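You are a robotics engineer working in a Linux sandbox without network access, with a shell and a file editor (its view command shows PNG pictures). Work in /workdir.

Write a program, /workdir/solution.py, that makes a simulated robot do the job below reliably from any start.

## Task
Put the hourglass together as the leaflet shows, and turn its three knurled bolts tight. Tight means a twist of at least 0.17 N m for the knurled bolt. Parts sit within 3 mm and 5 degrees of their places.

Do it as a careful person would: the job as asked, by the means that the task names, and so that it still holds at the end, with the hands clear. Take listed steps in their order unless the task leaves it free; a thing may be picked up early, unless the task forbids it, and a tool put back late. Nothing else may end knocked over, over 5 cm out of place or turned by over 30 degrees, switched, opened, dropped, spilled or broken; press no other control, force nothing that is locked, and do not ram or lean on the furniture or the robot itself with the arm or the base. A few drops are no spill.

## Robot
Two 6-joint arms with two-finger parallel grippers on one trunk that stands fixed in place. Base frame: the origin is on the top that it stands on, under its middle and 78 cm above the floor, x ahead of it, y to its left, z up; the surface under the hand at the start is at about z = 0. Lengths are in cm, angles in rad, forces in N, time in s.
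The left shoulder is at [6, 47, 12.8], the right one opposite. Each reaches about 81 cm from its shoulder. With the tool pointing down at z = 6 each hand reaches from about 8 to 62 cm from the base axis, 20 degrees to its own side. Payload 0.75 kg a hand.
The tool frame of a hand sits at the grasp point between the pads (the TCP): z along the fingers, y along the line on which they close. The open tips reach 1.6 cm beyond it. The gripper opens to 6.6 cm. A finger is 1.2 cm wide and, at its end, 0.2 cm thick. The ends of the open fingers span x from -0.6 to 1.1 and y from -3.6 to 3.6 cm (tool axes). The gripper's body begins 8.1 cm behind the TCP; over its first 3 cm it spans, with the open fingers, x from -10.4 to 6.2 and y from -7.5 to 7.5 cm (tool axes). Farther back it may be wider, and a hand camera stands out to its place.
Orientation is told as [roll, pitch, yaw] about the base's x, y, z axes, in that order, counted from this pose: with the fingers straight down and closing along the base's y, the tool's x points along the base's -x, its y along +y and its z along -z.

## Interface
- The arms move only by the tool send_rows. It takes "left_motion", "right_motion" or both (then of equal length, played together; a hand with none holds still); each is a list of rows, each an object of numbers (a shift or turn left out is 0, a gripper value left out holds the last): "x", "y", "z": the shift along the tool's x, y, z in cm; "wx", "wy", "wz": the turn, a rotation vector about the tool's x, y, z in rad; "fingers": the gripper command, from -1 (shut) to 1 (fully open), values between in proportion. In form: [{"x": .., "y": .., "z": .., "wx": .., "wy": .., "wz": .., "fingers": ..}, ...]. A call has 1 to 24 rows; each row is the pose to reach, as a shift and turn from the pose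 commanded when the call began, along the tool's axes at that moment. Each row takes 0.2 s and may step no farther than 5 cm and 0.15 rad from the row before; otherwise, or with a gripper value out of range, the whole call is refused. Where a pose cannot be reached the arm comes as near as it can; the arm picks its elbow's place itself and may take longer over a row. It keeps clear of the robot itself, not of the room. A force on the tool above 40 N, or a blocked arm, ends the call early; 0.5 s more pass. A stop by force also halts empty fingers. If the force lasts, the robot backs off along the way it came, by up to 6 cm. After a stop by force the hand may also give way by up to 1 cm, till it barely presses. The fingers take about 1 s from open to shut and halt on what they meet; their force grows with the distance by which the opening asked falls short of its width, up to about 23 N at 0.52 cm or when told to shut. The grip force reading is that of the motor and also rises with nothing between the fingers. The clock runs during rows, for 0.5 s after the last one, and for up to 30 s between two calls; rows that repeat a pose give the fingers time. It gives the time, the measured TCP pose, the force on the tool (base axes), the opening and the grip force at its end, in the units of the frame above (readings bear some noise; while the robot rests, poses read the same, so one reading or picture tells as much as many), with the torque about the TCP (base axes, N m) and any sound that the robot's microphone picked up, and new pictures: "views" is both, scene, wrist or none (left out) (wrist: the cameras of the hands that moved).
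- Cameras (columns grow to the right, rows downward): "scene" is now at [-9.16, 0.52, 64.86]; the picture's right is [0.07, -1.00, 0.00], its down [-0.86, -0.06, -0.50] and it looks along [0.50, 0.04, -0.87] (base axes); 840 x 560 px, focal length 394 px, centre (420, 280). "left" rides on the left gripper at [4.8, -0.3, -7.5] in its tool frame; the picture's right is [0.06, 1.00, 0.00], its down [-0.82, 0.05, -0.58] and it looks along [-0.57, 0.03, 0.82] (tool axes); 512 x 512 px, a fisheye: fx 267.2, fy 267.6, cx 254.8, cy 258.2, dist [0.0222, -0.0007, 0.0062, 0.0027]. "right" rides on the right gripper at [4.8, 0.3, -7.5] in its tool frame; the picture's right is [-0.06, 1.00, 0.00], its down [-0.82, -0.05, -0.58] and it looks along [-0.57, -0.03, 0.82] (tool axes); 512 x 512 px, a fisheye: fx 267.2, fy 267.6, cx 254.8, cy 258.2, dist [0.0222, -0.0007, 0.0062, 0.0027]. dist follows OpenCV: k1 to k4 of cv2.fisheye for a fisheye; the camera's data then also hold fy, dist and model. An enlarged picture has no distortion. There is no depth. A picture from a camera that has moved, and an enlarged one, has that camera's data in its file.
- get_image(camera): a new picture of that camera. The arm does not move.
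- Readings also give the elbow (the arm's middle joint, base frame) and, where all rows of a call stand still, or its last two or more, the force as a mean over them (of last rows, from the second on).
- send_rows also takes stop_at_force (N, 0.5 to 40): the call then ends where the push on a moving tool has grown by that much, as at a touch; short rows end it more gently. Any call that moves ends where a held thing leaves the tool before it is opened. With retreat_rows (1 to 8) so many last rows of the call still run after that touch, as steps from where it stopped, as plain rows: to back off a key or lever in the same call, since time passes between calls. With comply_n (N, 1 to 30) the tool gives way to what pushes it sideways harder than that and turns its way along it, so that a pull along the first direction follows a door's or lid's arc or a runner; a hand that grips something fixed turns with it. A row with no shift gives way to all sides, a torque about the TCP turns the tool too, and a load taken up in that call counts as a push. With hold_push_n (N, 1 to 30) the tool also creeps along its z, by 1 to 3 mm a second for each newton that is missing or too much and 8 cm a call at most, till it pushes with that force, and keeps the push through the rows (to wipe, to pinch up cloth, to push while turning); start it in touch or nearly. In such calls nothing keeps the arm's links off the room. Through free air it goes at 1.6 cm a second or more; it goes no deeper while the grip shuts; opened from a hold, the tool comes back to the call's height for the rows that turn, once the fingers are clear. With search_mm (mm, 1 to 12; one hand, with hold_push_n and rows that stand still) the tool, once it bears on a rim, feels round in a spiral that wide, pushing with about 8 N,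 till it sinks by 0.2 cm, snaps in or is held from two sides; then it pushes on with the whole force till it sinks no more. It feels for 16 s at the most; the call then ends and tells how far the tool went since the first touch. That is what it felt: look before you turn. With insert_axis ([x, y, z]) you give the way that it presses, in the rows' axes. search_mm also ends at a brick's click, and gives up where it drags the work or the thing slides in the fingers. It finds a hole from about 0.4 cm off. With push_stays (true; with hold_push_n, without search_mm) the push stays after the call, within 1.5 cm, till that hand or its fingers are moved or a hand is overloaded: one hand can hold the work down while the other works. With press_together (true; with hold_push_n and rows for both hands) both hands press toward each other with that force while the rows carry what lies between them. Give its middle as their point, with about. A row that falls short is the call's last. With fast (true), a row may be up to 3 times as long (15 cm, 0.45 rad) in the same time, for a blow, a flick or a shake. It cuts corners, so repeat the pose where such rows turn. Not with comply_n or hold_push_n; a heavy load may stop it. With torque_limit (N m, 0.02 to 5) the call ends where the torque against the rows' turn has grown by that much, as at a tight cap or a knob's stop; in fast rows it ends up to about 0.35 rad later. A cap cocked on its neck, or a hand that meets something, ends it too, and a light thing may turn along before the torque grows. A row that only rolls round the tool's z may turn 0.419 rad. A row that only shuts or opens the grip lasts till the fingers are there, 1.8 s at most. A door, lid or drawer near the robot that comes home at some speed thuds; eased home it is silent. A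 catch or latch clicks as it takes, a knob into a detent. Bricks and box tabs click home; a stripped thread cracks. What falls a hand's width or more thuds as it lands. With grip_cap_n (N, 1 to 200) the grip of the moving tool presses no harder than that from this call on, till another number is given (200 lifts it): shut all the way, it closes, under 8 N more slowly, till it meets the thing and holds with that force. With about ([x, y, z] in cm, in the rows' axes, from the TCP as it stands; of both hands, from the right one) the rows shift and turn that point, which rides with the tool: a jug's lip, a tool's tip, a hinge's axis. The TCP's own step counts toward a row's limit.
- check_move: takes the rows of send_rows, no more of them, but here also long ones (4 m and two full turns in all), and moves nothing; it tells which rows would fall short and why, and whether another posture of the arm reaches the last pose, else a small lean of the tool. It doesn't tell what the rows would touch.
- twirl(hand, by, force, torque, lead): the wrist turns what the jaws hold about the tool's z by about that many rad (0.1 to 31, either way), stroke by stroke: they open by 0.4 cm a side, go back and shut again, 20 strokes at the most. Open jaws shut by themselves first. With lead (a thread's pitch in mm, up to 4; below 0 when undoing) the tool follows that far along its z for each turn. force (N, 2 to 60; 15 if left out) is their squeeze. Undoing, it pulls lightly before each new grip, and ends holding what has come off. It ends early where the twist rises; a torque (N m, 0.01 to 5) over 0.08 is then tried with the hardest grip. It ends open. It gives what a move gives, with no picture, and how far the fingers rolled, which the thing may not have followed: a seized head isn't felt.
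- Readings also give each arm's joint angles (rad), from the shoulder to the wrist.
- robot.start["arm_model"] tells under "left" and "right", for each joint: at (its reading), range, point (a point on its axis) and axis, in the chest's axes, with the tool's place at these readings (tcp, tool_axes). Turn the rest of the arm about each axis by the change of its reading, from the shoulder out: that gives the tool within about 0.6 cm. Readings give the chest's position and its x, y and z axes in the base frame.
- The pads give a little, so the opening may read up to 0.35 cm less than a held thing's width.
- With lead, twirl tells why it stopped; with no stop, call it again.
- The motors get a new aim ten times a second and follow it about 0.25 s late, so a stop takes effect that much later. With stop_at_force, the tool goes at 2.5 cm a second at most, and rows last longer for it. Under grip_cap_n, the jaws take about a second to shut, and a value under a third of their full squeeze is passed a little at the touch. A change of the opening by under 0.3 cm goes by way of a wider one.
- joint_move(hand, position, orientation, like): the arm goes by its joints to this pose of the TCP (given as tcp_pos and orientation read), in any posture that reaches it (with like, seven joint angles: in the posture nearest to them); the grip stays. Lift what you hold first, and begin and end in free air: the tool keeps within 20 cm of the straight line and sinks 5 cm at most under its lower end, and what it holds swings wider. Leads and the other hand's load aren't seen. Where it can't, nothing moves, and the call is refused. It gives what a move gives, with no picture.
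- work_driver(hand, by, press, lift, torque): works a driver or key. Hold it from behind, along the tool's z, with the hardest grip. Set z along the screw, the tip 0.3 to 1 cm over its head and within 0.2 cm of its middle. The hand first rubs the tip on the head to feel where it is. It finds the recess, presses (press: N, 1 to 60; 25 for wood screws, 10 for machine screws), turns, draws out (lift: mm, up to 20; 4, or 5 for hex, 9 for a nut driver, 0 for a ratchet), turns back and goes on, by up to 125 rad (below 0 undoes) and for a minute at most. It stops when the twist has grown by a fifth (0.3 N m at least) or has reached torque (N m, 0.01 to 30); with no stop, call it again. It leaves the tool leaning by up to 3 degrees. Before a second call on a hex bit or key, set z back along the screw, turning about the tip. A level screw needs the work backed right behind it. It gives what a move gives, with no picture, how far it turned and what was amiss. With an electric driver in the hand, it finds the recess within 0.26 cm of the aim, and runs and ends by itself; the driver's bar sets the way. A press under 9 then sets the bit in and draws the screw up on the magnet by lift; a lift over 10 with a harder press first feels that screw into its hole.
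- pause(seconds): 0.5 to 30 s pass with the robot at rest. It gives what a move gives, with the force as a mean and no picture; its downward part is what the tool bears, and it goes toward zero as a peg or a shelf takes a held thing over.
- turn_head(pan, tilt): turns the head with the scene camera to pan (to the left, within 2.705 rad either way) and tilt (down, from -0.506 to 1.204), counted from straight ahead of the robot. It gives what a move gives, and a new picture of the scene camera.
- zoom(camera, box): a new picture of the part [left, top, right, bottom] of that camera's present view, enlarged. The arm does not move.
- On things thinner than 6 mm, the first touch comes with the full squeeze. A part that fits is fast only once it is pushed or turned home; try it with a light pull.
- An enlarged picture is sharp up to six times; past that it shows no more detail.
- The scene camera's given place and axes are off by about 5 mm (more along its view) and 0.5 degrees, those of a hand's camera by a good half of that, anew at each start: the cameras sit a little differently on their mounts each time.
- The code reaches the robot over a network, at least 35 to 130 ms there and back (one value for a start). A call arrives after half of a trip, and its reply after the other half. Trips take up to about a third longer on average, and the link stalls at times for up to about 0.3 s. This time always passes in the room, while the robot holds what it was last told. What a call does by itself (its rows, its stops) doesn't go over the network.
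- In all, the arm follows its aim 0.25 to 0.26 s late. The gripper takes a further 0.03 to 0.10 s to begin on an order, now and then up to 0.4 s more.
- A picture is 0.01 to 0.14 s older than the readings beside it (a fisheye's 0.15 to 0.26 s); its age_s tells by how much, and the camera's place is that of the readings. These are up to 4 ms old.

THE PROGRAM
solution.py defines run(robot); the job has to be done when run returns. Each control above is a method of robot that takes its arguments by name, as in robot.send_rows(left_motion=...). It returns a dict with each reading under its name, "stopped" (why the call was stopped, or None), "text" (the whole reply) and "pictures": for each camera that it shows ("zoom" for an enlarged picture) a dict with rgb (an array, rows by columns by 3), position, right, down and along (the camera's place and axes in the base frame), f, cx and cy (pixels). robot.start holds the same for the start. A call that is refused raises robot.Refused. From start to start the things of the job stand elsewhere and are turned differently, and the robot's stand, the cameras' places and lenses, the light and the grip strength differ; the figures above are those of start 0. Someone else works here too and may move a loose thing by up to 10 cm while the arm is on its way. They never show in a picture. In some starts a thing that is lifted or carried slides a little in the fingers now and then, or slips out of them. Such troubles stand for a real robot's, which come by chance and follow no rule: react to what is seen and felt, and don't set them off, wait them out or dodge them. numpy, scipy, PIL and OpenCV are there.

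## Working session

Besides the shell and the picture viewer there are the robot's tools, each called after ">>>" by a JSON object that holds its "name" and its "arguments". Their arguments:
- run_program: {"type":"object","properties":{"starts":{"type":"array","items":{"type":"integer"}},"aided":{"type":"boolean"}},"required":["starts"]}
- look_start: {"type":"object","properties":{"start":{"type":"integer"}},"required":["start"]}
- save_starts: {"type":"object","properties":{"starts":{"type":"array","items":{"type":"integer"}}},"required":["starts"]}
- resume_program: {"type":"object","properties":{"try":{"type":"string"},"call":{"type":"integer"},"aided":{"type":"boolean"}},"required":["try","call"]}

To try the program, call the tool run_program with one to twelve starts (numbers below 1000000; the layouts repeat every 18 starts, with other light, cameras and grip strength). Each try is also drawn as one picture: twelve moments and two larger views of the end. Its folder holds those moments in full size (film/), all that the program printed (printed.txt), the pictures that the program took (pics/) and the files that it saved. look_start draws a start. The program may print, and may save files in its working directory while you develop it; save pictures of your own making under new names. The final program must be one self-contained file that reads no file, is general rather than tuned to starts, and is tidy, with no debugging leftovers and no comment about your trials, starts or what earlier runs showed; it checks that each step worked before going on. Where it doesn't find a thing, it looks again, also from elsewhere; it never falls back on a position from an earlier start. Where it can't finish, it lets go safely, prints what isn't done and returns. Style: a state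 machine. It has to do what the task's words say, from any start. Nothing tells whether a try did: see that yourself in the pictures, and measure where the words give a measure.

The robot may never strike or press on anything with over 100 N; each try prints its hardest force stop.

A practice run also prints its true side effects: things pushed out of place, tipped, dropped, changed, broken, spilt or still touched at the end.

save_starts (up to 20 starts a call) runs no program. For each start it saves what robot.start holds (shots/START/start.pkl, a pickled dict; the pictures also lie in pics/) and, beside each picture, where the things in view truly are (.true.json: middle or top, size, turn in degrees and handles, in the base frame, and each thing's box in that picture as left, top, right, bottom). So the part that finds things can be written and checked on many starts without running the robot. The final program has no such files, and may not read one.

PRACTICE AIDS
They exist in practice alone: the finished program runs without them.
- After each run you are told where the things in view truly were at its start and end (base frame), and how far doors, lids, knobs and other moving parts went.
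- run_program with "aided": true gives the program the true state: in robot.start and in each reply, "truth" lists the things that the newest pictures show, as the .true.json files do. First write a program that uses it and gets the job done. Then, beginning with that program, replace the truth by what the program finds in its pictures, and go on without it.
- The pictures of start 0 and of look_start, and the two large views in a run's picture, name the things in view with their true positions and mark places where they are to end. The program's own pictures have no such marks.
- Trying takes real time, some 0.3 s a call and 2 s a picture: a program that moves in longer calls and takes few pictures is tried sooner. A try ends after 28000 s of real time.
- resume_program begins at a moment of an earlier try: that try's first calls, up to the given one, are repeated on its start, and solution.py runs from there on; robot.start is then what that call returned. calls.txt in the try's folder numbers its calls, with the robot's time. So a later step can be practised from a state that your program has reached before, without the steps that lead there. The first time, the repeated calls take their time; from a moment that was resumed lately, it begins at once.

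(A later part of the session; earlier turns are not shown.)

```bash
cd /workdir; cat src/f_world.py src/c_kinds.py
```

```text
# ---------------------------------------------------------------------------- seeing and finding

class Link:
    """Passes calls to the robot and its readings to the arms."""

    def __init__(self, robot):
        self.robot, self.arms = robot, []

    def call(self, name, **arguments):
        try:
            reply = getattr(self.robot, name)(**arguments)
        except self.robot.Refused as refusal:
            raise Trouble(f"{name} was refused: {refusal}") from refusal
        if "left_tcp_pos" in reply:
            for arm in self.arms:
                arm.update(reply)
        return reply


# A picture with its camera and the readings of that camera's arm.
Shot = namedtuple("Shot", "view camera q")
SIGHT_ERROR = np.diag(np.array([0.012, 0.012, 0.02, 0.0012, 0.0012, 0.002]) ** 2)
LOOSE, SLIDING = (0.25, 0.25, 0.25, 0.05, 0.05, 0.03), (0.3, 0.3, 0, 0, 0, 0.05)


class World:
    """The arms, the cameras and the parts, with all that is believed about them."""

    def __init__(self, robot):
        self.link, self.belief, self.chance = Link(robot), Belief(), np.random.default_rng(0)
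        self.arms = self.link.arms = [Arm(self.link, self.belief, side, robot.start) for side in ("left", "right")]
        for arm in self.arms:
            arm.camera = HandCamera(self.belief, arm, robot.start["pictures"][arm.side])
        counts = [(BASE, 1), (PLATE, 1), (PILLAR, 3), (BOLT, 3), (GLASS, 1), (RING, 2)]
        self.parts = [Part(self.belief, f"{kind.name} {i + 1}", kind) for kind, count in counts for i in range(count)]
        self.base, self.scene, self.pan, self.clutter = self.parts[0], None, None, []

    def other(self, arm):
        return self.arms[arm is self.arms[0]]

    def turn_head(self, pan, tilt):
        if pan != self.pan:
            picture = self.link.call("turn_head", pan=pan, tilt=tilt)["pictures"]["scene"]
            self.scene, self.pan = SceneCamera(self.belief, picture), pan

    def shoot(self, camera, balls=None):
        """A new picture with the robot blanked out, enlarged on these balls if any are given."""
        back, whole, reach = inverse(camera.at()), camera.whole, 200.0
        if balls is None:
            picture = self.link.call("get_image", camera=camera.name)["pictures"][camera.name]
        else:
            C = apply(back, balls[:, :3])
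            U, distance = whole.project(C), np.linalg.norm(C, axis=1)
            pad = (whole.focal[0] * (balls[:, 3] + 0.7) / distance)[:, None]
            low, high, reach = (U - pad).min(0), (U + pad).max(0), distance.max() + 6
            half = whole.size * np.clip(((high - low) / whole.size).max(), 1 / 6, 0.6) / 2
            centre = np.clip((low + high) / 2, half, whole.size - half)
            box = [int(c) for c in (*(centre - half), *(centre + half))]
            picture = self.link.call("zoom", camera=camera.name, box=box)["pictures"]["zoom"]
        view = View(picture, camera.table_tone)
        for arm in self.arms:
            tool, own = back @ arm.at(), camera is arm.camera
            for side, (first, last) in itertools.product((-1, 1), ((0, 3), (2, 5), (4, 7))):
                if norm(tool[:3, 3]) < reach:
                    view.blank(apply(tool, finger_corners(arm.gap, side, first, last, 0.12 if own else 0.2)))
            for *middle, radius in [] if own else arm.balls()[2 * len(FINGER_BALLS):]:
                middle = apply(back, middle)
                if radius < norm(middle) < reach:
                    view.blank(middle + np.array(circle(1.1 * radius, 0, 12)) @ turn_onto(UP, middle).T)
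        return Shot(view, camera, None if camera is self.scene else camera.arm.q)

    def sight(self, shot, part):
        """A part in a picture, fitted from where it is believed to be; None if too little of it would show."""
        def relation(x):
            return inverse(shot.camera.at(x, shot.q)) @ part.at(x) @ pose(part.kind.middle)

        slopes = self.belief.slopes(relation, shot.camera.blocks() + part.blocks())
        back = inverse(shot.camera.at(q=shot.q))
        blockers = [(p.kind.screen, back @ p.at()) for p in self.parts
                    if p.known and p is not part and norm(p.middle() - part.middle()) < 22]
        sight = Sight(shot.view, part.kind, relation(None), slopes @ self.belief.cov @ slopes.T + SIGHT_ERROR, blockers)
        return None if sight.trace.count < 20 else (sight.solve(self.chance), relation, slopes)

    def study(self, shot, part, least=0.45):
        """Takes in what a picture shows of a part. True if it is there, False if not, None if it is hidden.

        A part that fits poorly may have been jolted, so it is looked for once more in a wider range.
        """
        found = self.sight(shot, part)
        if found is None:
            return None
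        if found[0].merit() < 0.7:
            firm = self.belief.cov.copy()
            self.belief.loosen(part.name, part.freedom)
            wider = self.sight(shot, part)
            if wider[0].merit() > max(found[0].merit() + 0.15, 0.45):
                found = wider
            else:
                self.belief.cov = firm
        sight, relation, slopes = found
        if sight.support < least or sight.surprise > 6 or sight.trace.count < 15:
            return False
        self.belief.absorb(relation, slopes, sight)
        return True

    def look(self, camera, parts, balls=None):
        shot = self.shoot(camera, balls)
        return [self.study(shot, part) for part in parts]

    def confirm(self, part, shots, rule):
        """Whether a part passes a rule on how many of the nearest pictures show it and how many miss it."""
        nearest = sorted(shots, key=lambda shot: norm(shot.camera.at(q=shot.q)[:3, 3] - part.middle()))
        before, verdicts = (self.belief.mean.copy(), self.belief.cov.copy()), []
        for shot in nearest:
            if len(verdicts) - verdicts.count(None) < 5:
                verdicts.append(self.study(shot, part))
        passed = rule(verdicts.count(True), verdicts.count(False))
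        if not passed:
            self.belief.mean, self.belief.cov = before
        return passed

    def showing(self, shot, part, hidden):
        """How much of a part's material shows where it is believed to be; hidden if the robot covers it."""
        T = inverse(shot.camera.at(q=shot.q)) @ part.at()
        U = shot.view.project(apply(T, part.kind.stencil[:part.kind.inside]))[None]
        if not shot.view.shows(U).all():
            return hidden
        return float(part.kind.material(shot.view.tones(sample(shot.view.smooth, U))).mean())

    def sway(self, frame, amount):
        """Allows for a push on the frame's top, which shifts and twists the plate and leans the pillars."""
        for shift, turn in (((amount, 0, 0), 0), ((0, amount, 0), 0), ((0, 0, 0), amount / SEAT_RADIUS)):
            motion = {}
            for part in frame:
                T = part.at()
                moved = shift + turn * np.cross(UP, T[:3, 3] - self.base.at()[:3, 3])
                parts = (moved, turn * UP) if part.kind is PLATE else (0 * UP, np.cross(UP, moved) / 12.4)
                motion[part.name] = (np.array(parts) @ T[:3, :3]).ravel()
            self.belief.stir(motion)

    def rate(self, kind, origins, R, shots):
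        """How well the pictures agree with a part at each origin, turned by R."""
        total, weight = np.zeros(len(origins)), np.full(len(origins), 0.3)
        for shot, mask in shots:
            T, axes = shot.camera.at(q=shot.q), R.T[None]
            if kind.turned:
                side = unit(np.cross(R[:, 2], T[:3, 3] - origins - R @ kind.middle))
                axes = np.stack([side, np.cross(R[:, 2], side), 0 * side + R[:, 2]], 1)
            U = shot.view.project(apply(inverse(T), origins[:, None] + kind.stencil @ axes))
            shown = shot.view.shows(U)
            found = sample(mask, U) * shown
            inside, outside = (found[:, part].sum(1) / np.maximum(shown[:, part].sum(1), 1)
                               for part in (slice(kind.inside), slice(kind.inside, None)))
            share = shown.mean(1) ** 3 * (2 if shot.camera is self.scene else 1)
            total, weight = total + share * (inside - outside), weight + share
        return total / weight

    def find(self, kind, shots, stances):
        """Likely poses for a part of this kind, the best first. Stances are its poses over the origin."""
        masked = [(shot, shot.view.mask(kind.material)) for shot in shots]
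        grid = np.stack(np.meshgrid(np.arange(2, 58.0), np.arange(-36, 48.0), [0.0]), -1).reshape(-1, 3)
        fine = np.stack(np.meshgrid(*[np.linspace(-0.6, 0.6, 5)] * 2, [0.0]), -1).reshape(-1, 3)
        found = []
        for T in stances:
            origins = grid + T[:3, 3]
            near = origins[self.rate(kind, origins, T[:3, :3], masked[:3]) > 0.05]
            if len(near):
                near = near[np.argsort(-self.rate(kind, near, T[:3, :3], masked))[:30]]
                near = (near[:, None] + fine).reshape(-1, 3)
                found += zip(self.rate(kind, near, T[:3, :3], masked), (pose(p, T[:3, :3]) for p in near))
        return [T for score, T in sorted(found, key=lambda f: -f[0]) if score > 0.25]

    def has_room(self, kind, T):
        """Whether a part at T would be clear of the fixtures and of the parts that are known."""
        taken = np.vstack([FIXTURES] + [p.cylinders() for p in self.parts if p.known])
        return gaps(np.c_[apply(T, kind.balls[:, :3]), kind.balls[:, 3]], taken).min() > -0.4

    def locate(self, parts, shots):
        """Finds parts of one kind as they are laid out, or else as they may have fallen."""
        for fallen in (False, True)[any(part.fallen for part in parts):]:
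            missing, tried = [part for part in parts if not part.known], []
            for T in self.find(parts[0].kind, shots, stances(parts[0].kind, fallen)) if missing else []:
                middle = apply(T, parts[0].kind.middle)
                if (missing and len(tried) < len(parts) + 4 and all(norm(middle - other) > 2 for other in tried)
                        and self.has_room(parts[0].kind, T)):
                    tried.append(middle)
                    missing = missing[self.try_at(missing[0], T, shots, fallen):]

    def try_at(self, part, T, shots, fallen):
        """Puts a part at about T, and keeps it there if the pictures bear that out."""
        kind = part.kind
        if fallen:
            part.put(T, [0.6, 0.6, 0.6, 0.12, 0.12, 0.12], LOOSE, pivot=kind.middle)
        else:
            tilt = 0.02 if kind.level else 0.004
            part.put(T, [0.5, 0.5, 0.3 if kind is GLASS else 0.05, tilt, tilt, 0.01 if kind.turned else 0.1],
                     np.add(SLIDING, (0, 0, 0, tilt, tilt, 0)))
        part.known = self.confirm(part, shots, proven if fallen else likely)
        part.fallen |= fallen and part.known
        return part.known

    def find_base(self, whole):
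        """Finds the base in the scene camera, turned so that its holes, or the pillars in them, show best."""
        base, before = self.base, heading(self.base.at()) if self.base.name in self.belief.slots else 0.0
        frame = [p for p in self.parts if p.known and p.parent is base and p.kind in (PILLAR, PLATE)]
        for T in self.find(BASE, [whole], stances(BASE))[:1]:
            base.put(T @ pose(R=rot_z(before)), [0.5, 0.5, 0.02, 0.002, 0.002, 0.1], SLIDING)
            close = self.shoot(self.scene, base.balls())
            self.study(close, base, least=0.3)
            T, turns = base.at(), np.linspace(-THIRD / 2, THIRD / 2, 120, False) * (3 if frame else 1)
            if frame:
                spots = np.vstack([apply(inverse(T) @ p.at(), p.kind.stencil[:p.kind.inside]) for p in frame])
                view, merit = whole.view, cv2.GaussianBlur(whole.view.mask(walnut), (0, 0), 2)
            else:
                spots = SEATS + 2.4 * UP
                view, merit = close.view, -tone(cv2.GaussianBlur(close.view.smooth, (0, 0), 5))[..., 0]
            U = view.project(apply(inverse(self.scene.at()) @ T, [spots @ rot_z(a).T for a in turns]))
            best = turns[(sample(merit, U).mean(1) - 0.03 * np.abs(turns)).argmax()]
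            base.put(T @ pose(R=rot_z(best)), [0.3, 0.3, 0.02, 0.002, 0.002, 0.04], SLIDING)
            if self.study(close, base):
                return True
        base.known = False
        return False

    def map_clutter(self, view):
        """Distances to whatever else stands on the table: low stands, and tall things at its edges."""
        grid = np.stack(np.meshgrid(np.arange(0, 80, 0.5), np.arange(-60, 60, 0.5), [0.0]), -1)[:, :, 0]
        U = view.project(apply(inverse(self.scene.at()), grid))
        tones, shown = view.tones(sample(view.smooth, U)), view.shows(U)
        pale = shown & (tones[..., 2] < -0.14) & (tones[..., 1] < -0.05) & (tones[..., 0] > -0.6)
        green = shown & (marble(tones) > 0.5)
        apart = np.linalg.norm(grid - self.base.at()[:3, 3], axis=-1) > 9.5
        for part in self.parts:
            if part.known and part.kind is GLASS:
                pale &= np.linalg.norm(grid - part.at()[:3, 3], axis=-1) > 3
        self.clutter = []
        for cells, height, pad in ((pale & apart, 4.0, 0.0), (green & apart, 13.0, 1.5),
                                   (pale & (grid[..., 0] > 54) & (np.abs(grid[..., 1]) < 25), 27.0, 0.0)):
            cells = cv2.morphologyEx(cells.astype(np.uint8), cv2.MORPH_OPEN, np.ones((7, 7), np.uint8))
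            self.clutter.append((np.minimum(cv2.distanceTransform(1 - cells, cv2.DIST_L2, 5) / 2 - pad, 50), height))

    def clutter_gap(self, balls):
        cells = np.clip((balls[:, :2] + (0, 60)) * 2, 0, (159, 239)).astype(int)
        return min([50.0] + [(np.hypot(np.maximum(distance[cells[:, 1], cells[:, 0]], 0),
                                       np.maximum(balls[:, 2] - height, 0)) - balls[:, 3]).min()
                             for distance, height in self.clutter])


# The camera post and the feet of the arms, as rows of middle, axis, radius and half length.
FIXTURES = np.array([(0, 0, 1.5, 0, 0, 1, 5.5, 1.5), (0, 0, 35, 0, 0, 1, 3, 35)] + [
    (6, y, z, 0, 0, 1, radius, z) for y in (-47, 47) for radius, z in ((11, 1.5), (7.5, 9))], float)


def gaps(balls, cylinders):
    """The gap between each ball and each cylinder; below zero where they overlap."""
    d = balls[:, None, :3] - cylinders[:, :3]
    along = (d * cylinders[:, 3:6]).sum(-1)
    out = np.sqrt(np.maximum((d * d).sum(-1) - along ** 2, 0)) - cylinders[:, 6]
    along = np.abs(along) - cylinders[:, 7]
    return np.minimum(np.maximum(out, along), 0) + np.hypot(np.maximum(out, 0), np.maximum(along, 0)) - balls[:, 3:]


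def ball_gap(a, b):
    return (np.linalg.norm(a[:, None, :3] - b[:, :3], axis=-1) - a[:, 3:] - b[:, 3]).min()


# Rules on how many pictures show a part and how many miss it, from the strictest down.

def proven(shown, missed):
    return shown >= max(missed, 2)


def likely(shown, missed):
    return shown >= min(missed, 2)


def possible(shown, missed):
    return shown > 0 or missed < 3


def stances(kind, fallen=False):
    """The poses over the origin in which a part is laid out, or may lie on the table, a stand or the base."""
    turns = [0] if kind is not PLATE else np.linspace(0, THIRD, 10, False)
    found = [pose(UP * level, rot_z(a)) for a in turns for level in [kind.level] + [0, 1.6, 2.5, 4] * fallen]
    if fallen and kind is not PLATE:
        radius, tilt = kind.hull[:, 2].max(), math.pi / 2 - 0.07 * (kind is BOLT)
        for a, level in itertools.product(np.linspace(0, 2 * math.pi, 32, False), (0, 1.6)):
            R = rot_z(a) @ rot_y(tilt)
            found.append(pose(UP * (level + (0.75 if kind is BOLT else radius)) - R @ kind.middle, R))
    return found


# ---------------------------------------------------------------------------- the kinds of parts

# Where the fingertips hold a part (a point in its frame), its width there, how far the fingers open
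# for it, the tool's pitches to choose from, and how high it must rise to come off its stand.
Grip = namedtuple("Grip", "point width opening pitches rise")


class Kind:
    """What is known of a kind of part. Its frame has the origin under its middle and z along its axis.

    hull lists cylinders (x, y, radius, bottom, top) that enclose it; inside and outside are points
    that show, and do not show, its material; level is the height at which it is laid out.
    """

    def __init__(self, name, shape, material, hull, inside, outside, level=0.0, grip=None, turned=True):
        self.name, self.shape, self.material, self.hull = name, shape, material, np.array(hull, float)
        self.stencil, self.inside = np.vstack([inside, outside]), len(inside)
        self.level, self.grip, self.turned, self.middle = level, grip, turned, UP * shape.height / 2
        self.screen = shape.wall if isinstance(shape, Vessel) else shape
        balls = []
        for x, y, radius, bottom, top in hull:
            size = min(radius, (top - bottom) / 2, 1.3)
            for z in np.linspace(bottom + size, top - size, 1 + math.ceil((top - bottom - 2 * size) / 1.3)):
                balls += [(x + a, y + b, z, size) for a, b, _ in circle(radius - size, 0, 8 if radius > size else 1)]
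        self.balls = np.array(balls)


def plate_outline():
    end = [(SEAT_RADIUS + 1.53 * math.cos(a), 1.53 * math.sin(a), 0) for a in np.radians(range(-90, 91, 30))]
    return threefold([(2.0, -1.5, 0)] + end + [(2.0, 1.5, 0)])[:, :2]


BASE = Kind(
    "base",
    Drilled(Lathe([(0, 0), (6.4, 0), (6.4, 2.19), (6.1, 2.5), (2.128, 2.5), (2.128, 1.8), (0, 1.8)],
                  creases=(2,), holes=(4,), skip=(1,), spacing=0.3), 0.58),
    marble, [(0, 0, 6.4, 0, 2.5)], circle(3.3, 2.5, 4) + circle(5.6, 2.5, 8), circle(8.2, 1.2, 12), turned=False)
RING = Kind(
    "cork ring",
    Lathe([(1.23, 0), (1.98, 0), (2.1, 0.12), (2.1, 1.58), (1.98, 1.7), (1.23, 1.7), (1.23, 0)]),
    cork, [(0, 0, 2.1, 0, 1.7)], circle(1.66, 1.7, 8), circle(3.3, 0.85, 8),
    grip=Grip((0, 0, 0.9), 4.2, 5.8, (0.1, 0.2, 0.3), 1.5))
GLASS = Kind(
    "sand glass",
    Vessel(Lathe(mirrored([(0, 0), (1.12, 0), (1.2, 0.09), (1.2, 1.08), (1.58, 1.08), (2.44, 1.9), (2.5, 2.62),
                           (2.3, 3.39), (1.62, 4.37), (0.29, 5.6)], 11.2)),
           Lathe([(0, 0.2), (1.08, 0.2), (1.08, 1.2), (1.72, 1.2), (2.26, 1.74), (2.35, 2.5), (0, 3.7)])),
    sand, [(0, 0, 1.2, 0, 11.2), (0, 0, 2.5, 1.3, 9.9)], circle(1.4, 2.6, 6), circle(3.7, 2.4, 8),
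    grip=Grip((0, 0, 10.25), 2.38, 4.2, (0.1, 0.2, 0.3), 2.2))
PILLAR = Kind(
    "pillar",
    Lathe(mirrored([(0.32, 0), (0.41, 0), (0.538, 0.14), (0.538, 0.7), (0.888, 0.7), (0.888, 1.92), (0.735, 2.21),
                    (0.888, 2.5)], 13.1) + [(0.32, 0)], holes=(15,), skip=(0,)),
    walnut, [(0, 0, 0.9, 0, 13.1)], [(0, 0, z) for z in np.linspace(1, 12.3, 8)],
    [(x, 0, z) for x in (-1.9, 1.9) for z in (2, 5, 8, 11)], level=1.6,
    grip=Grip((0, 0, 9.8), 1.78, 3.4, (0.35, 0.5), 3.6))
PLATE = Kind(
    "top plate",
    Drilled(Prism(plate_outline(), 1.2), 0.625),
    walnut, [(0, 0, 2.5, 0, 1.2)] + [(x, y, 1.6, 0, 1.2) for x, y, _ in SEATS],
    threefold([(1.5, 0, 1.2), (3.2, 0, 1.2), (5.0, 0.95, 1.2), (5.0, -0.95, 1.2)]),
    threefold([(-4.2, 0, 0.6), (4.4, 3.2, 0.6), (4.4, -3.2, 0.6), (7.5, 0, 0.6)]),
    grip=Grip((3.1, 0, 0.25), 3.0, 4.8, (0.1, 0.2, 0.3), 1.5), turned=False)
BOLT = Kind(
    "knurled bolt",
    Lathe([(0, 0), (0.245, 0), (0.245, 14.25), (1.13, 14.25), (1.235, 14.36), (1.235, 15.72), (1.1, 15.85),
           (0, 15.85)]),
    brass, [(0, 0, 0.3, 0, 14.3), (0, 0, 1.25, 14.25, 15.85)],
    circle(0.6, 15.3, 4) + [(0, 0, z) for z in (5, 7.5, 10, 12.5)], circle(2.5, 15, 6), level=0.6,
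    grip=Grip((0, 0, 14.4), 2.47, 4.2, (0.65, 0.55, 0.4), 4.6))

# How high over a pillar's foot the tool stands to turn a bolt, and its rise and pitch when it waits above.
HEAD_GRIP, HEAD_HOVER = 15.9, (3.8, 0.15)
```

```bash
cd /workdir; cat src/g_plan.py src/d_belief.py
```

```text
# ---------------------------------------------------------------------------- planning moves

class Room:
    """What one arm has to keep clear of, as things stand now."""

    def __init__(self, world, arm, ignore=()):
        self.world, self.arm = world, arm
        parts = [p for p in world.parts if p.known and p not in ignore and p is not arm.load]
        self.cylinders = np.vstack([FIXTURES] + [p.cylinders() for p in parts])
        self.partner, self.load = world.other(arm).balls(), None
        if arm.load is not None:
            balls = arm.load.balls()
            self.load = np.c_[apply(inverse(arm.at()), balls[:, :3]), balls[:, 3]]

    def parts_gap(self, q, gap=None):
        """The hand's least gap to the parts and the fixtures."""
        return gaps(self.arm.balls(q, gap), self.cylinders).min()

    def gap(self, q, gap=None):
        """The least gap of the arm and its load to anything at all."""
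        balls = self.arm.balls(q, gap)
        if self.load is not None:
            balls = np.vstack([balls, np.c_[apply(self.arm.at(q=q), self.load[:, :3]), self.load[:, 3]]])
        return min(gaps(balls, self.cylinders).min(), (balls[:, 2] - balls[:, 3]).min(),
                   self.world.clutter_gap(balls), ball_gap(balls, self.partner) - 2.5)

    def route(self, goal, gap=None):
        """The shortest clear way to the readings goal. A load is carried as low as it can be."""
        arm, gap = self.arm, max(self.arm.gap, gap or 0)
        point = TIP if self.load is None else (inverse(arm.at()) @ arm.load.at())[:3, 3]
        start, end = apply(arm.at(), point), apply(arm.at(q=goal), point)
        ends, across = (self.gap(arm.q, gap), self.gap(goal, gap)), unit(np.cross(end - start, UP))
        if ball_gap(arm.balls(goal, gap), self.partner) < 4:
            return None
        ways, low = [()], min(start[2], end[2])
        for rise, aside, inset in itertools.product((0, 2, 4, 7, 10, 13, 17, 21, 26), (0, -6, 6, -12, 12, -19, 19),
                                                    (0, 0.15, 0.35)):
            vias = [start + inset * (end - start), end + inset * (start - end)]
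            ways.append([np.r_[via[:2], low + rise] + aside * across for via in vias])

        def cost(vias):
            corners = np.array([start, *vias, end])
            height = corners[:, 2].max() * (0 if self.load is None else 3)
            return np.linalg.norm(np.diff(corners, axis=0), axis=1).sum() + height

        for margin in (2.5, 1.2):
            for vias in sorted(ways, key=cost):
                if self.passes(vias, start, end, ends, margin):
                    path = arm.line(goal, vias, point)
                    if path is not None and all(self.clears(q, gap, point, start, end, ends, margin) for q in path):
                        return path
        return None

    def passes(self, vias, start, end, ends, margin):
        """A quick test of the leading point alone."""
        corners = np.array([start, *vias, end])
        P = np.linspace(corners[:-1], corners[1:], 10).reshape(-1, 3)
        return (gaps(np.c_[P, 0 * P[:, 0]], self.cylinders).min(1) > self.needed(P, start, end, ends, margin)).all()

    def clears(self, q, gap, point, start, end, ends, margin):
        return self.gap(q, gap) > self.needed(apply(self.arm.at(q=q), point), start, end, ends, margin)

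    @staticmethod
    def needed(P, start, end, ends, margin):
        """The gap to keep: the margin, or less close to a start or an end that is narrow itself."""
        near = [gap + 0.2 * np.linalg.norm(P - at, axis=-1) for gap, at in zip(ends, (start, end))]
        return np.minimum(np.minimum(*near), margin) - 0.3


def try_travel(world, arm, goal, gap=None):
    """Takes an arm to the readings goal if there is a clear way, and tells whether there was."""
    if arm.adrift and Room(world, arm).gap(arm.q) > 0.5:
        arm.jump(arm.q)
    path = None if goal is None else Room(world, arm).route(goal, gap)
    if path is not None:
        arm.follow(path, gap)
    return path is not None


def travel(world, arm, goal, gap=None):
    """Takes an arm to the readings goal by a clear way; the other arm makes room if it has to."""
    partner = world.other(arm)
    if not (try_travel(world, arm, goal, gap)
            or (try_travel(world, partner, partner.home) and try_travel(world, arm, goal, gap))):
        raise Trouble(f"no clear way for the {arm.side} arm")


def withdraw(world, arm, distance):
    """Draws the open fingers up or back from what stands between them."""
    room, T, options = Room(world, arm), arm.at(), []
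    for way, tilt, share in itertools.product((UP, unit(UP - T[:3, 2]), -T[:3, 2]), (0, 0.15, -0.15, 0.3), (1, 0.6)):
        goal = arm.joints_for(shifted(T @ pose(TIP, rot_y(-tilt)) @ pose(-TIP), way * distance * share))
        path = arm.line(goal, pace=0.9) if arm.leeway(goal) > 0.03 else None
        if path is not None:
            clear = np.array([room.gap(q) for q in path])
            options.append((np.minimum(clear, 2).mean() + 3 * min(clear.min(), 0.5) - abs(tilt) + share, path))
    if not options:
        raise Trouble(f"the {arm.side} arm cannot draw back")
    arm.follow(max(options, key=lambda option: option[0])[1])


def draw_out(world, arm, least):
    """Takes a hand out from among the parts until it has this gap to them; a load goes straight up."""
    for _ in range(6 if arm.load is not None else 2):
        if Room(world, arm).gap(arm.q) > least:
            return
        if arm.load is None:
            withdraw(world, arm, 4)
        else:
            arm.glide(shifted(arm.at(), 3 * UP), (inverse(arm.at()) @ arm.load.at())[:3, 3], pace=0.6, free=False)


def go_home(world, arm):
    draw_out(world, arm, 1.2)
    if arm.adrift or np.abs(arm.q - arm.home).max() > 0.1:
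        travel(world, arm, arm.home)


def bearing(arm, point):
    return math.atan2(point[1] - arm.shoulder[1], point[0] - arm.shoulder[0])


def facing(arm, point, turn, elevation, distance, roll=0.0):
    """Readings at which the hand's camera looks past the fingertips at a point, turned from its bearing."""
    R = tool_axes(bearing(arm, point) + turn, math.pi / 2 - elevation - 0.25) @ rot_z(roll)
    eye = point - distance * R @ rot_y(-0.25)[:, 2]
    return arm.joints_for(pose(eye - R @ arm.camera.mount[:3, 3], R))


def vantages(world, arm, points, worker):
    """Readings from which an arm sees these points well, from another side than the worker; the best first."""
    room, middle = Room(world, arm), points.mean(0)
    theirs = unit((worker.camera.at()[:3, 3] - middle) * (1, 1, 0))
    blocking = np.vstack([FIXTURES] + [p.cylinders() for p in world.parts[1:] if p.known and p is not worker.load])
    hand, options = worker.balls(), []
    for view in itertools.product(np.linspace(-1.5, 1.5, 13), (0.2, 0.35, 0.5, 0.7, 0.9), (21, 26, 32)):
        q = facing(arm, middle, *view)
        if arm.leeway(q) < 0.1:
            continue
        eye = arm.camera.at(q=q)[:3, 3]
        rays = np.linspace(points + 2.6 * unit(eye - points), eye, 14).reshape(-1, 3)
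        rays = np.c_[rays, 0 * rays[:, 0]]
        free = min(gaps(rays, blocking).min(), ball_gap(rays, hand), world.clutter_gap(rays) + 0.5)
        cost = (3 * (unit(eye - middle) @ theirs) ** 2 + view[1] + view[2] / 15 + 2 * max(1 - free, 0)
                + 0.5 * np.abs(q - arm.q).max())
        options.append((cost, q))
    for _, q in sorted(options, key=lambda option: option[0]):
        if room.gap(q, 6.6) > 3 and ball_gap(arm.balls(q, 6.6), hand) > 7:
            yield q


def post_watcher(world, worker, points):
    """Sends the other arm to watch these points, if there is a place and a way for it."""
    arm = world.other(worker)
    return any(try_travel(world, arm, q, 6.6) for q in itertools.islice(vantages(world, arm, points, worker), 4))


def grasps(part):
    """Poses of the tool that hold a part, in the part's frame, with their pitch. A lying part is held askew."""
    kind, tilt = part.kind, lean(part.at())
    pitches = kind.grip.pitches * (tilt < 0.9) + (0.75, 0.95, 1.15) * (tilt > 0.2)
    turns = [(a, 0) for a in np.linspace(0, 2 * math.pi, 24, False)] if kind.turned else \
        list(itertools.product((0, THIRD, -THIRD), (0, math.pi)))
    for pitch, (about_part, about_grip) in itertools.product(pitches, turns):
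        s = math.sin(pitch)
        hold = pose(kind.grip.point + UP * 0.5 * s, tool_axes(about_grip, pitch)) @ pose(UP * 0.7 * s * s - TIP)
        yield pitch, pose(R=rot_z(about_part)) @ hold


def hover_over(part, grasp):
    """How far the tool must rise from this grasp to be well above the part."""
    balls = part.balls()
    return (balls[:, 2] + balls[:, 3]).max() - apply(part.at() @ grasp, TIP)[2] + 2.5


def awkwardness(room, T, rises, gap, least=0.1):
    """How poor the tool pose T is, with these rises above it; infinite if it will not do at all."""
    arm = room.arm
    path = [arm.joints_for(shifted(T, UP * rise)) for rise in rises]
    leeway = min(arm.leeway(q) for q in path)
    if leeway < max(0.5 * least + 0.04, 0.02):
        return math.inf
    balls = arm.balls(path[0], gap)
    clear = min(room.parts_gap(q, gap) for q in path)
    if clear < least or (balls[:, 2] - balls[:, 3]).min() < -0.1:
        return math.inf
    body = gaps(balls[-len(BODY_BALLS) - 6:], room.cylinders).min()
    return (3 * max(1.5 - clear, 0) + max(3 - body, 0) + max(1.5 - room.world.clutter_gap(balls), 0)
            + 10 * max(0.2 - leeway, 0) + 0.25 * abs(path[0][5]) + 0.5 * abs(path[0][3]) + 2 * max(0.6 - path[0][4], 0)
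            + 3 * max(1.45 - path[-1][2], 0) + 10 * max(path[0][2] - 2.45, 0))


def best_spin(room, kind, goal, grasp, rises, least=0.1, whim=0):
    """The cost and the tool pose of the best way to hold a part at its goal; whim varies the choice."""
    poses = [goal @ pose(R=rot_z(a)) @ grasp for a in np.linspace(0, 2 * math.pi, 24 if kind.turned else 3, False)]
    return min(((awkwardness(room, T, rises, kind.grip.width + 1.2, least) + whim * room.world.chance.random(), T)
                for T in poses), key=lambda option: option[0])


def plan_grasp(world, parts, goal, rises, whim):
    """The part, the arm and the grasp with which one of these parts is best taken to its goal."""
    best, kind = (math.inf, None), parts[0].kind
    for arm in world.arms:
        placing = {}
        for part in parts:
            room, bias = Room(world, arm, [part]), 1.5 * whim * world.chance.random()
            for pitch, grasp in grasps(part):
                hover = max(hover_over(part, grasp), kind.grip.rise)
                cost = awkwardness(room, part.at() @ grasp, (0, hover), kind.grip.opening)
                cost += bias + whim * world.chance.random()
                if cost < best[0]:
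                    key = pitch if kind.turned else grasp.tobytes()
                    if key not in placing:
                        placing[key] = best_spin(room, kind, goal, grasp, rises, -0.05)[0]
                    cost += placing[key] + 0.02 * norm(part.middle() - goal[:3, 3])
                    best = min(best, (cost, (part, arm, grasp)), key=lambda option: option[0])
    if best[1] is None:
        raise Trouble(f"no way to take the {kind.name} to its place")
    return best[1]


def plan_rest(world, arm):
    """The tool pose that sets the held part on a free spot of the table; a slender part is laid on its side."""
    room, part, options = Room(world, arm), arm.load, []
    kind, grasp = part.kind, inverse(part.at()) @ arm.at()
    spin = rot_z(-math.atan2(grasp[1, 2], grasp[0, 2]))
    poses = stances(kind, fallen=True)[5::4] if kind.level else [pose(R=rot_z(a)) for a in np.linspace(0, 6, 12)]
    for x, y in itertools.product(range(14, 46, 5), range(-28, 32, 5)):
        for stance in poses:
            T = shifted(stance @ pose(R=spin), (x, y, 0))
            balls = np.c_[apply(T, kind.balls[:, :3]), kind.balls[:, 3]]
            if min(gaps(balls, room.cylinders).min(), world.clutter_gap(balls)) > 3:
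                options.append((awkwardness(room, T @ grasp, (0, 3), kind.grip.opening), T @ grasp))
    cost, T = min(options, key=lambda option: option[0], default=(math.inf, None))
    if cost == math.inf:
        raise Trouble(f"no free spot for the {kind.name}")
    return T


def over_head(arm, head, rise, pitch):
    return pose(head + rise * UP, tool_axes(bearing(arm, head), pitch))


def plan_turning(world, head):
    """The arm and the tool's pitch for turning a bolt from above; the tool leans only if it must."""
    options = []
    for arm, pitch in itertools.product(world.arms, (0, 0.025, 0.05, 0.08, 0.12)):
        leeway = min(arm.leeway(arm.joints_for(over_head(arm, head, *stop))) for stop in (HEAD_HOVER, (0.4, pitch)))
        if leeway > 0.03:
            options.append((40 * pitch - leeway, arm, pitch))
    if not options:
        raise Trouble("no way to turn the bolt")
    return min(options, key=lambda option: option[0])[1:]
# ---------------------------------------------------------------------------- the belief about the world

class Belief:
    """One joint Gaussian over the errors of the cameras, of the arms and of the parts' poses."""

    def __init__(self):
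        self.slots, self.mean, self.cov = {}, np.zeros(0), np.zeros((0, 0))

    def renew(self, name, sigma, keep=0.0):
        """Forgets all but the share keep of what is known about a block, whose spread is sigma."""
        sigma = np.asarray(sigma, float)
        if name not in self.slots:
            self.slots[name] = np.arange(len(self.mean), len(self.mean) + len(sigma))
            self.mean, self.cov = np.pad(self.mean, (0, len(sigma))), np.pad(self.cov, (0, len(sigma)))
        i = self.slots[name]
        self.mean[i] *= keep
        self.cov[i] *= keep
        self.cov[:, i] *= keep
        self.cov[i, i] += (1 - keep ** 2) * sigma ** 2

    def loosen(self, name, sigma):
        i = self.slots[name]
        self.cov[i, i] += np.asarray(sigma, float) ** 2

    def stir(self, motion):
        """Allows for an unknown amount of one motion, which several blocks make together."""
        way = np.zeros(len(self.mean))
        for name, share in motion.items():
            way[self.slots[name]] = share
        self.cov += np.outer(way, way)

    def get(self, name, x=None):
        return (self.mean if x is None else x)[self.slots[name]]

    def slopes(self, relation, blocks):
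        """How a pose that depends on these blocks shifts and turns with the state."""
        back, slopes = inverse(relation(self.mean)), np.zeros((6, len(self.mean)))
        for i in np.concatenate([self.slots[name] for name in set(blocks)]):
            x = self.mean.copy()
            x[i] += 1e-5
            D = back @ relation(x)
            slopes[:, i] = np.array([*D[:3, 3], D[2, 1], D[0, 2], D[1, 0]]) * 1e5
        return slopes

    def absorb(self, relation, slopes, sight):
        """Takes in the pose that a sight has found for this relation."""
        gain, x = self.cov @ slopes.T @ np.linalg.inv(sight.spread), self.mean
        found = sight.expected @ twist(sight.offset)
        for _ in range(3):
            x = self.mean + gain @ (untwist(inverse(relation(x)) @ found) + slopes @ (x - self.mean))
        cov = self.cov - gain @ (sight.spread - sight.settled) @ gain.T
        self.mean, self.cov = x, (cov + cov.T) / 2


class Part:
    """A rigid part that lies on the table, sits on another part or is held by an arm."""

    def __init__(self, belief, name, kind):
        self.belief, self.name, self.kind = belief, name, kind
        self.parent, self.anchor, self.offset = None, np.eye(4), np.eye(4)
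        self.known, self.fallen, self.showing, self.freedom = False, False, 0.0, np.zeros(6)

    def put(self, T, sigma, freedom, parent=None, pivot=(0, 0, 0)):
        """Sets the pose in the world, how well it is known and how far a jolt may change it.

        Both are shifts and turns about the pivot, in the part's axes.
        """
        self.parent, self.known, self.freedom = parent, True, np.array(freedom)
        self.anchor, self.offset = T @ pose(pivot), pose(-np.asarray(pivot, float))
        if parent is not None:
            self.anchor = inverse(parent.at()) @ self.anchor
        self.belief.renew(self.name, sigma)

    def at(self, x=None):
        T = self.anchor @ twist(self.belief.get(self.name, x)) @ self.offset
        return T if self.parent is None else self.parent.at(x) @ T

    def blocks(self):
        return [self.name] + (self.parent.blocks() if self.parent is not None else [])

    def middle(self):
        return apply(self.at(), self.kind.middle)

    def balls(self):
        return np.c_[apply(self.at(), self.kind.balls[:, :3]), self.kind.balls[:, 3]]

    def cylinders(self):
        """Rows of middle, axis, radius and half length."""
        T, hull = self.at(), self.kind.hull
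        middles = apply(T, np.c_[hull[:, :2], hull[:, 3:].mean(1)])
        return np.c_[middles, np.tile(T[:3, 2], (len(hull), 1)), hull[:, 2], (hull[:, 4] - hull[:, 3]) / 2]


def table_tone(view):
    """The usual tone of the table between the arms."""
    grid = np.stack(np.meshgrid(np.arange(5, 50.0), np.arange(-20, 25.0), [0.0]), -1).reshape(-1, 1, 3)
    U = view.project(apply(inverse(view.given), grid))
    tones = tone(sample(view.smooth, U)[view.shows(U)])
    return np.median(tones[tones[:, 0] > np.percentile(tones[:, 0], 80) - 0.5], 0)


class SceneCamera:
    def __init__(self, belief, picture):
        self.belief, self.name, self.whole = belief, "scene", View(picture)
        self.table_tone = table_tone(self.whole)
        belief.renew("scene", [0.5, 0.5, 0.8, 0.01, 0.01, 0.01])

    def at(self, x=None, q=None):
        return self.whole.given @ twist(self.belief.get("scene", x))

    def blocks(self):
        return ["scene"]


class HandCamera:
    def __init__(self, belief, arm, picture):
        self.belief, self.arm, self.whole, self.name = belief, arm, View(picture), arm.side
        self.table_tone = table_tone(self.whole)
        self.mount = inverse(arm.forward(arm.q)) @ self.whole.given
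        belief.renew(arm.side + " camera", [0.3, 0.3, 0.45, 0.006, 0.006, 0.006])

    def at(self, x=None, q=None):
        return self.arm.at(x, q) @ self.mount @ twist(self.belief.get(self.name + " camera", x))

    def blocks(self):
        return self.arm.blocks() + [self.name + " camera"]
```

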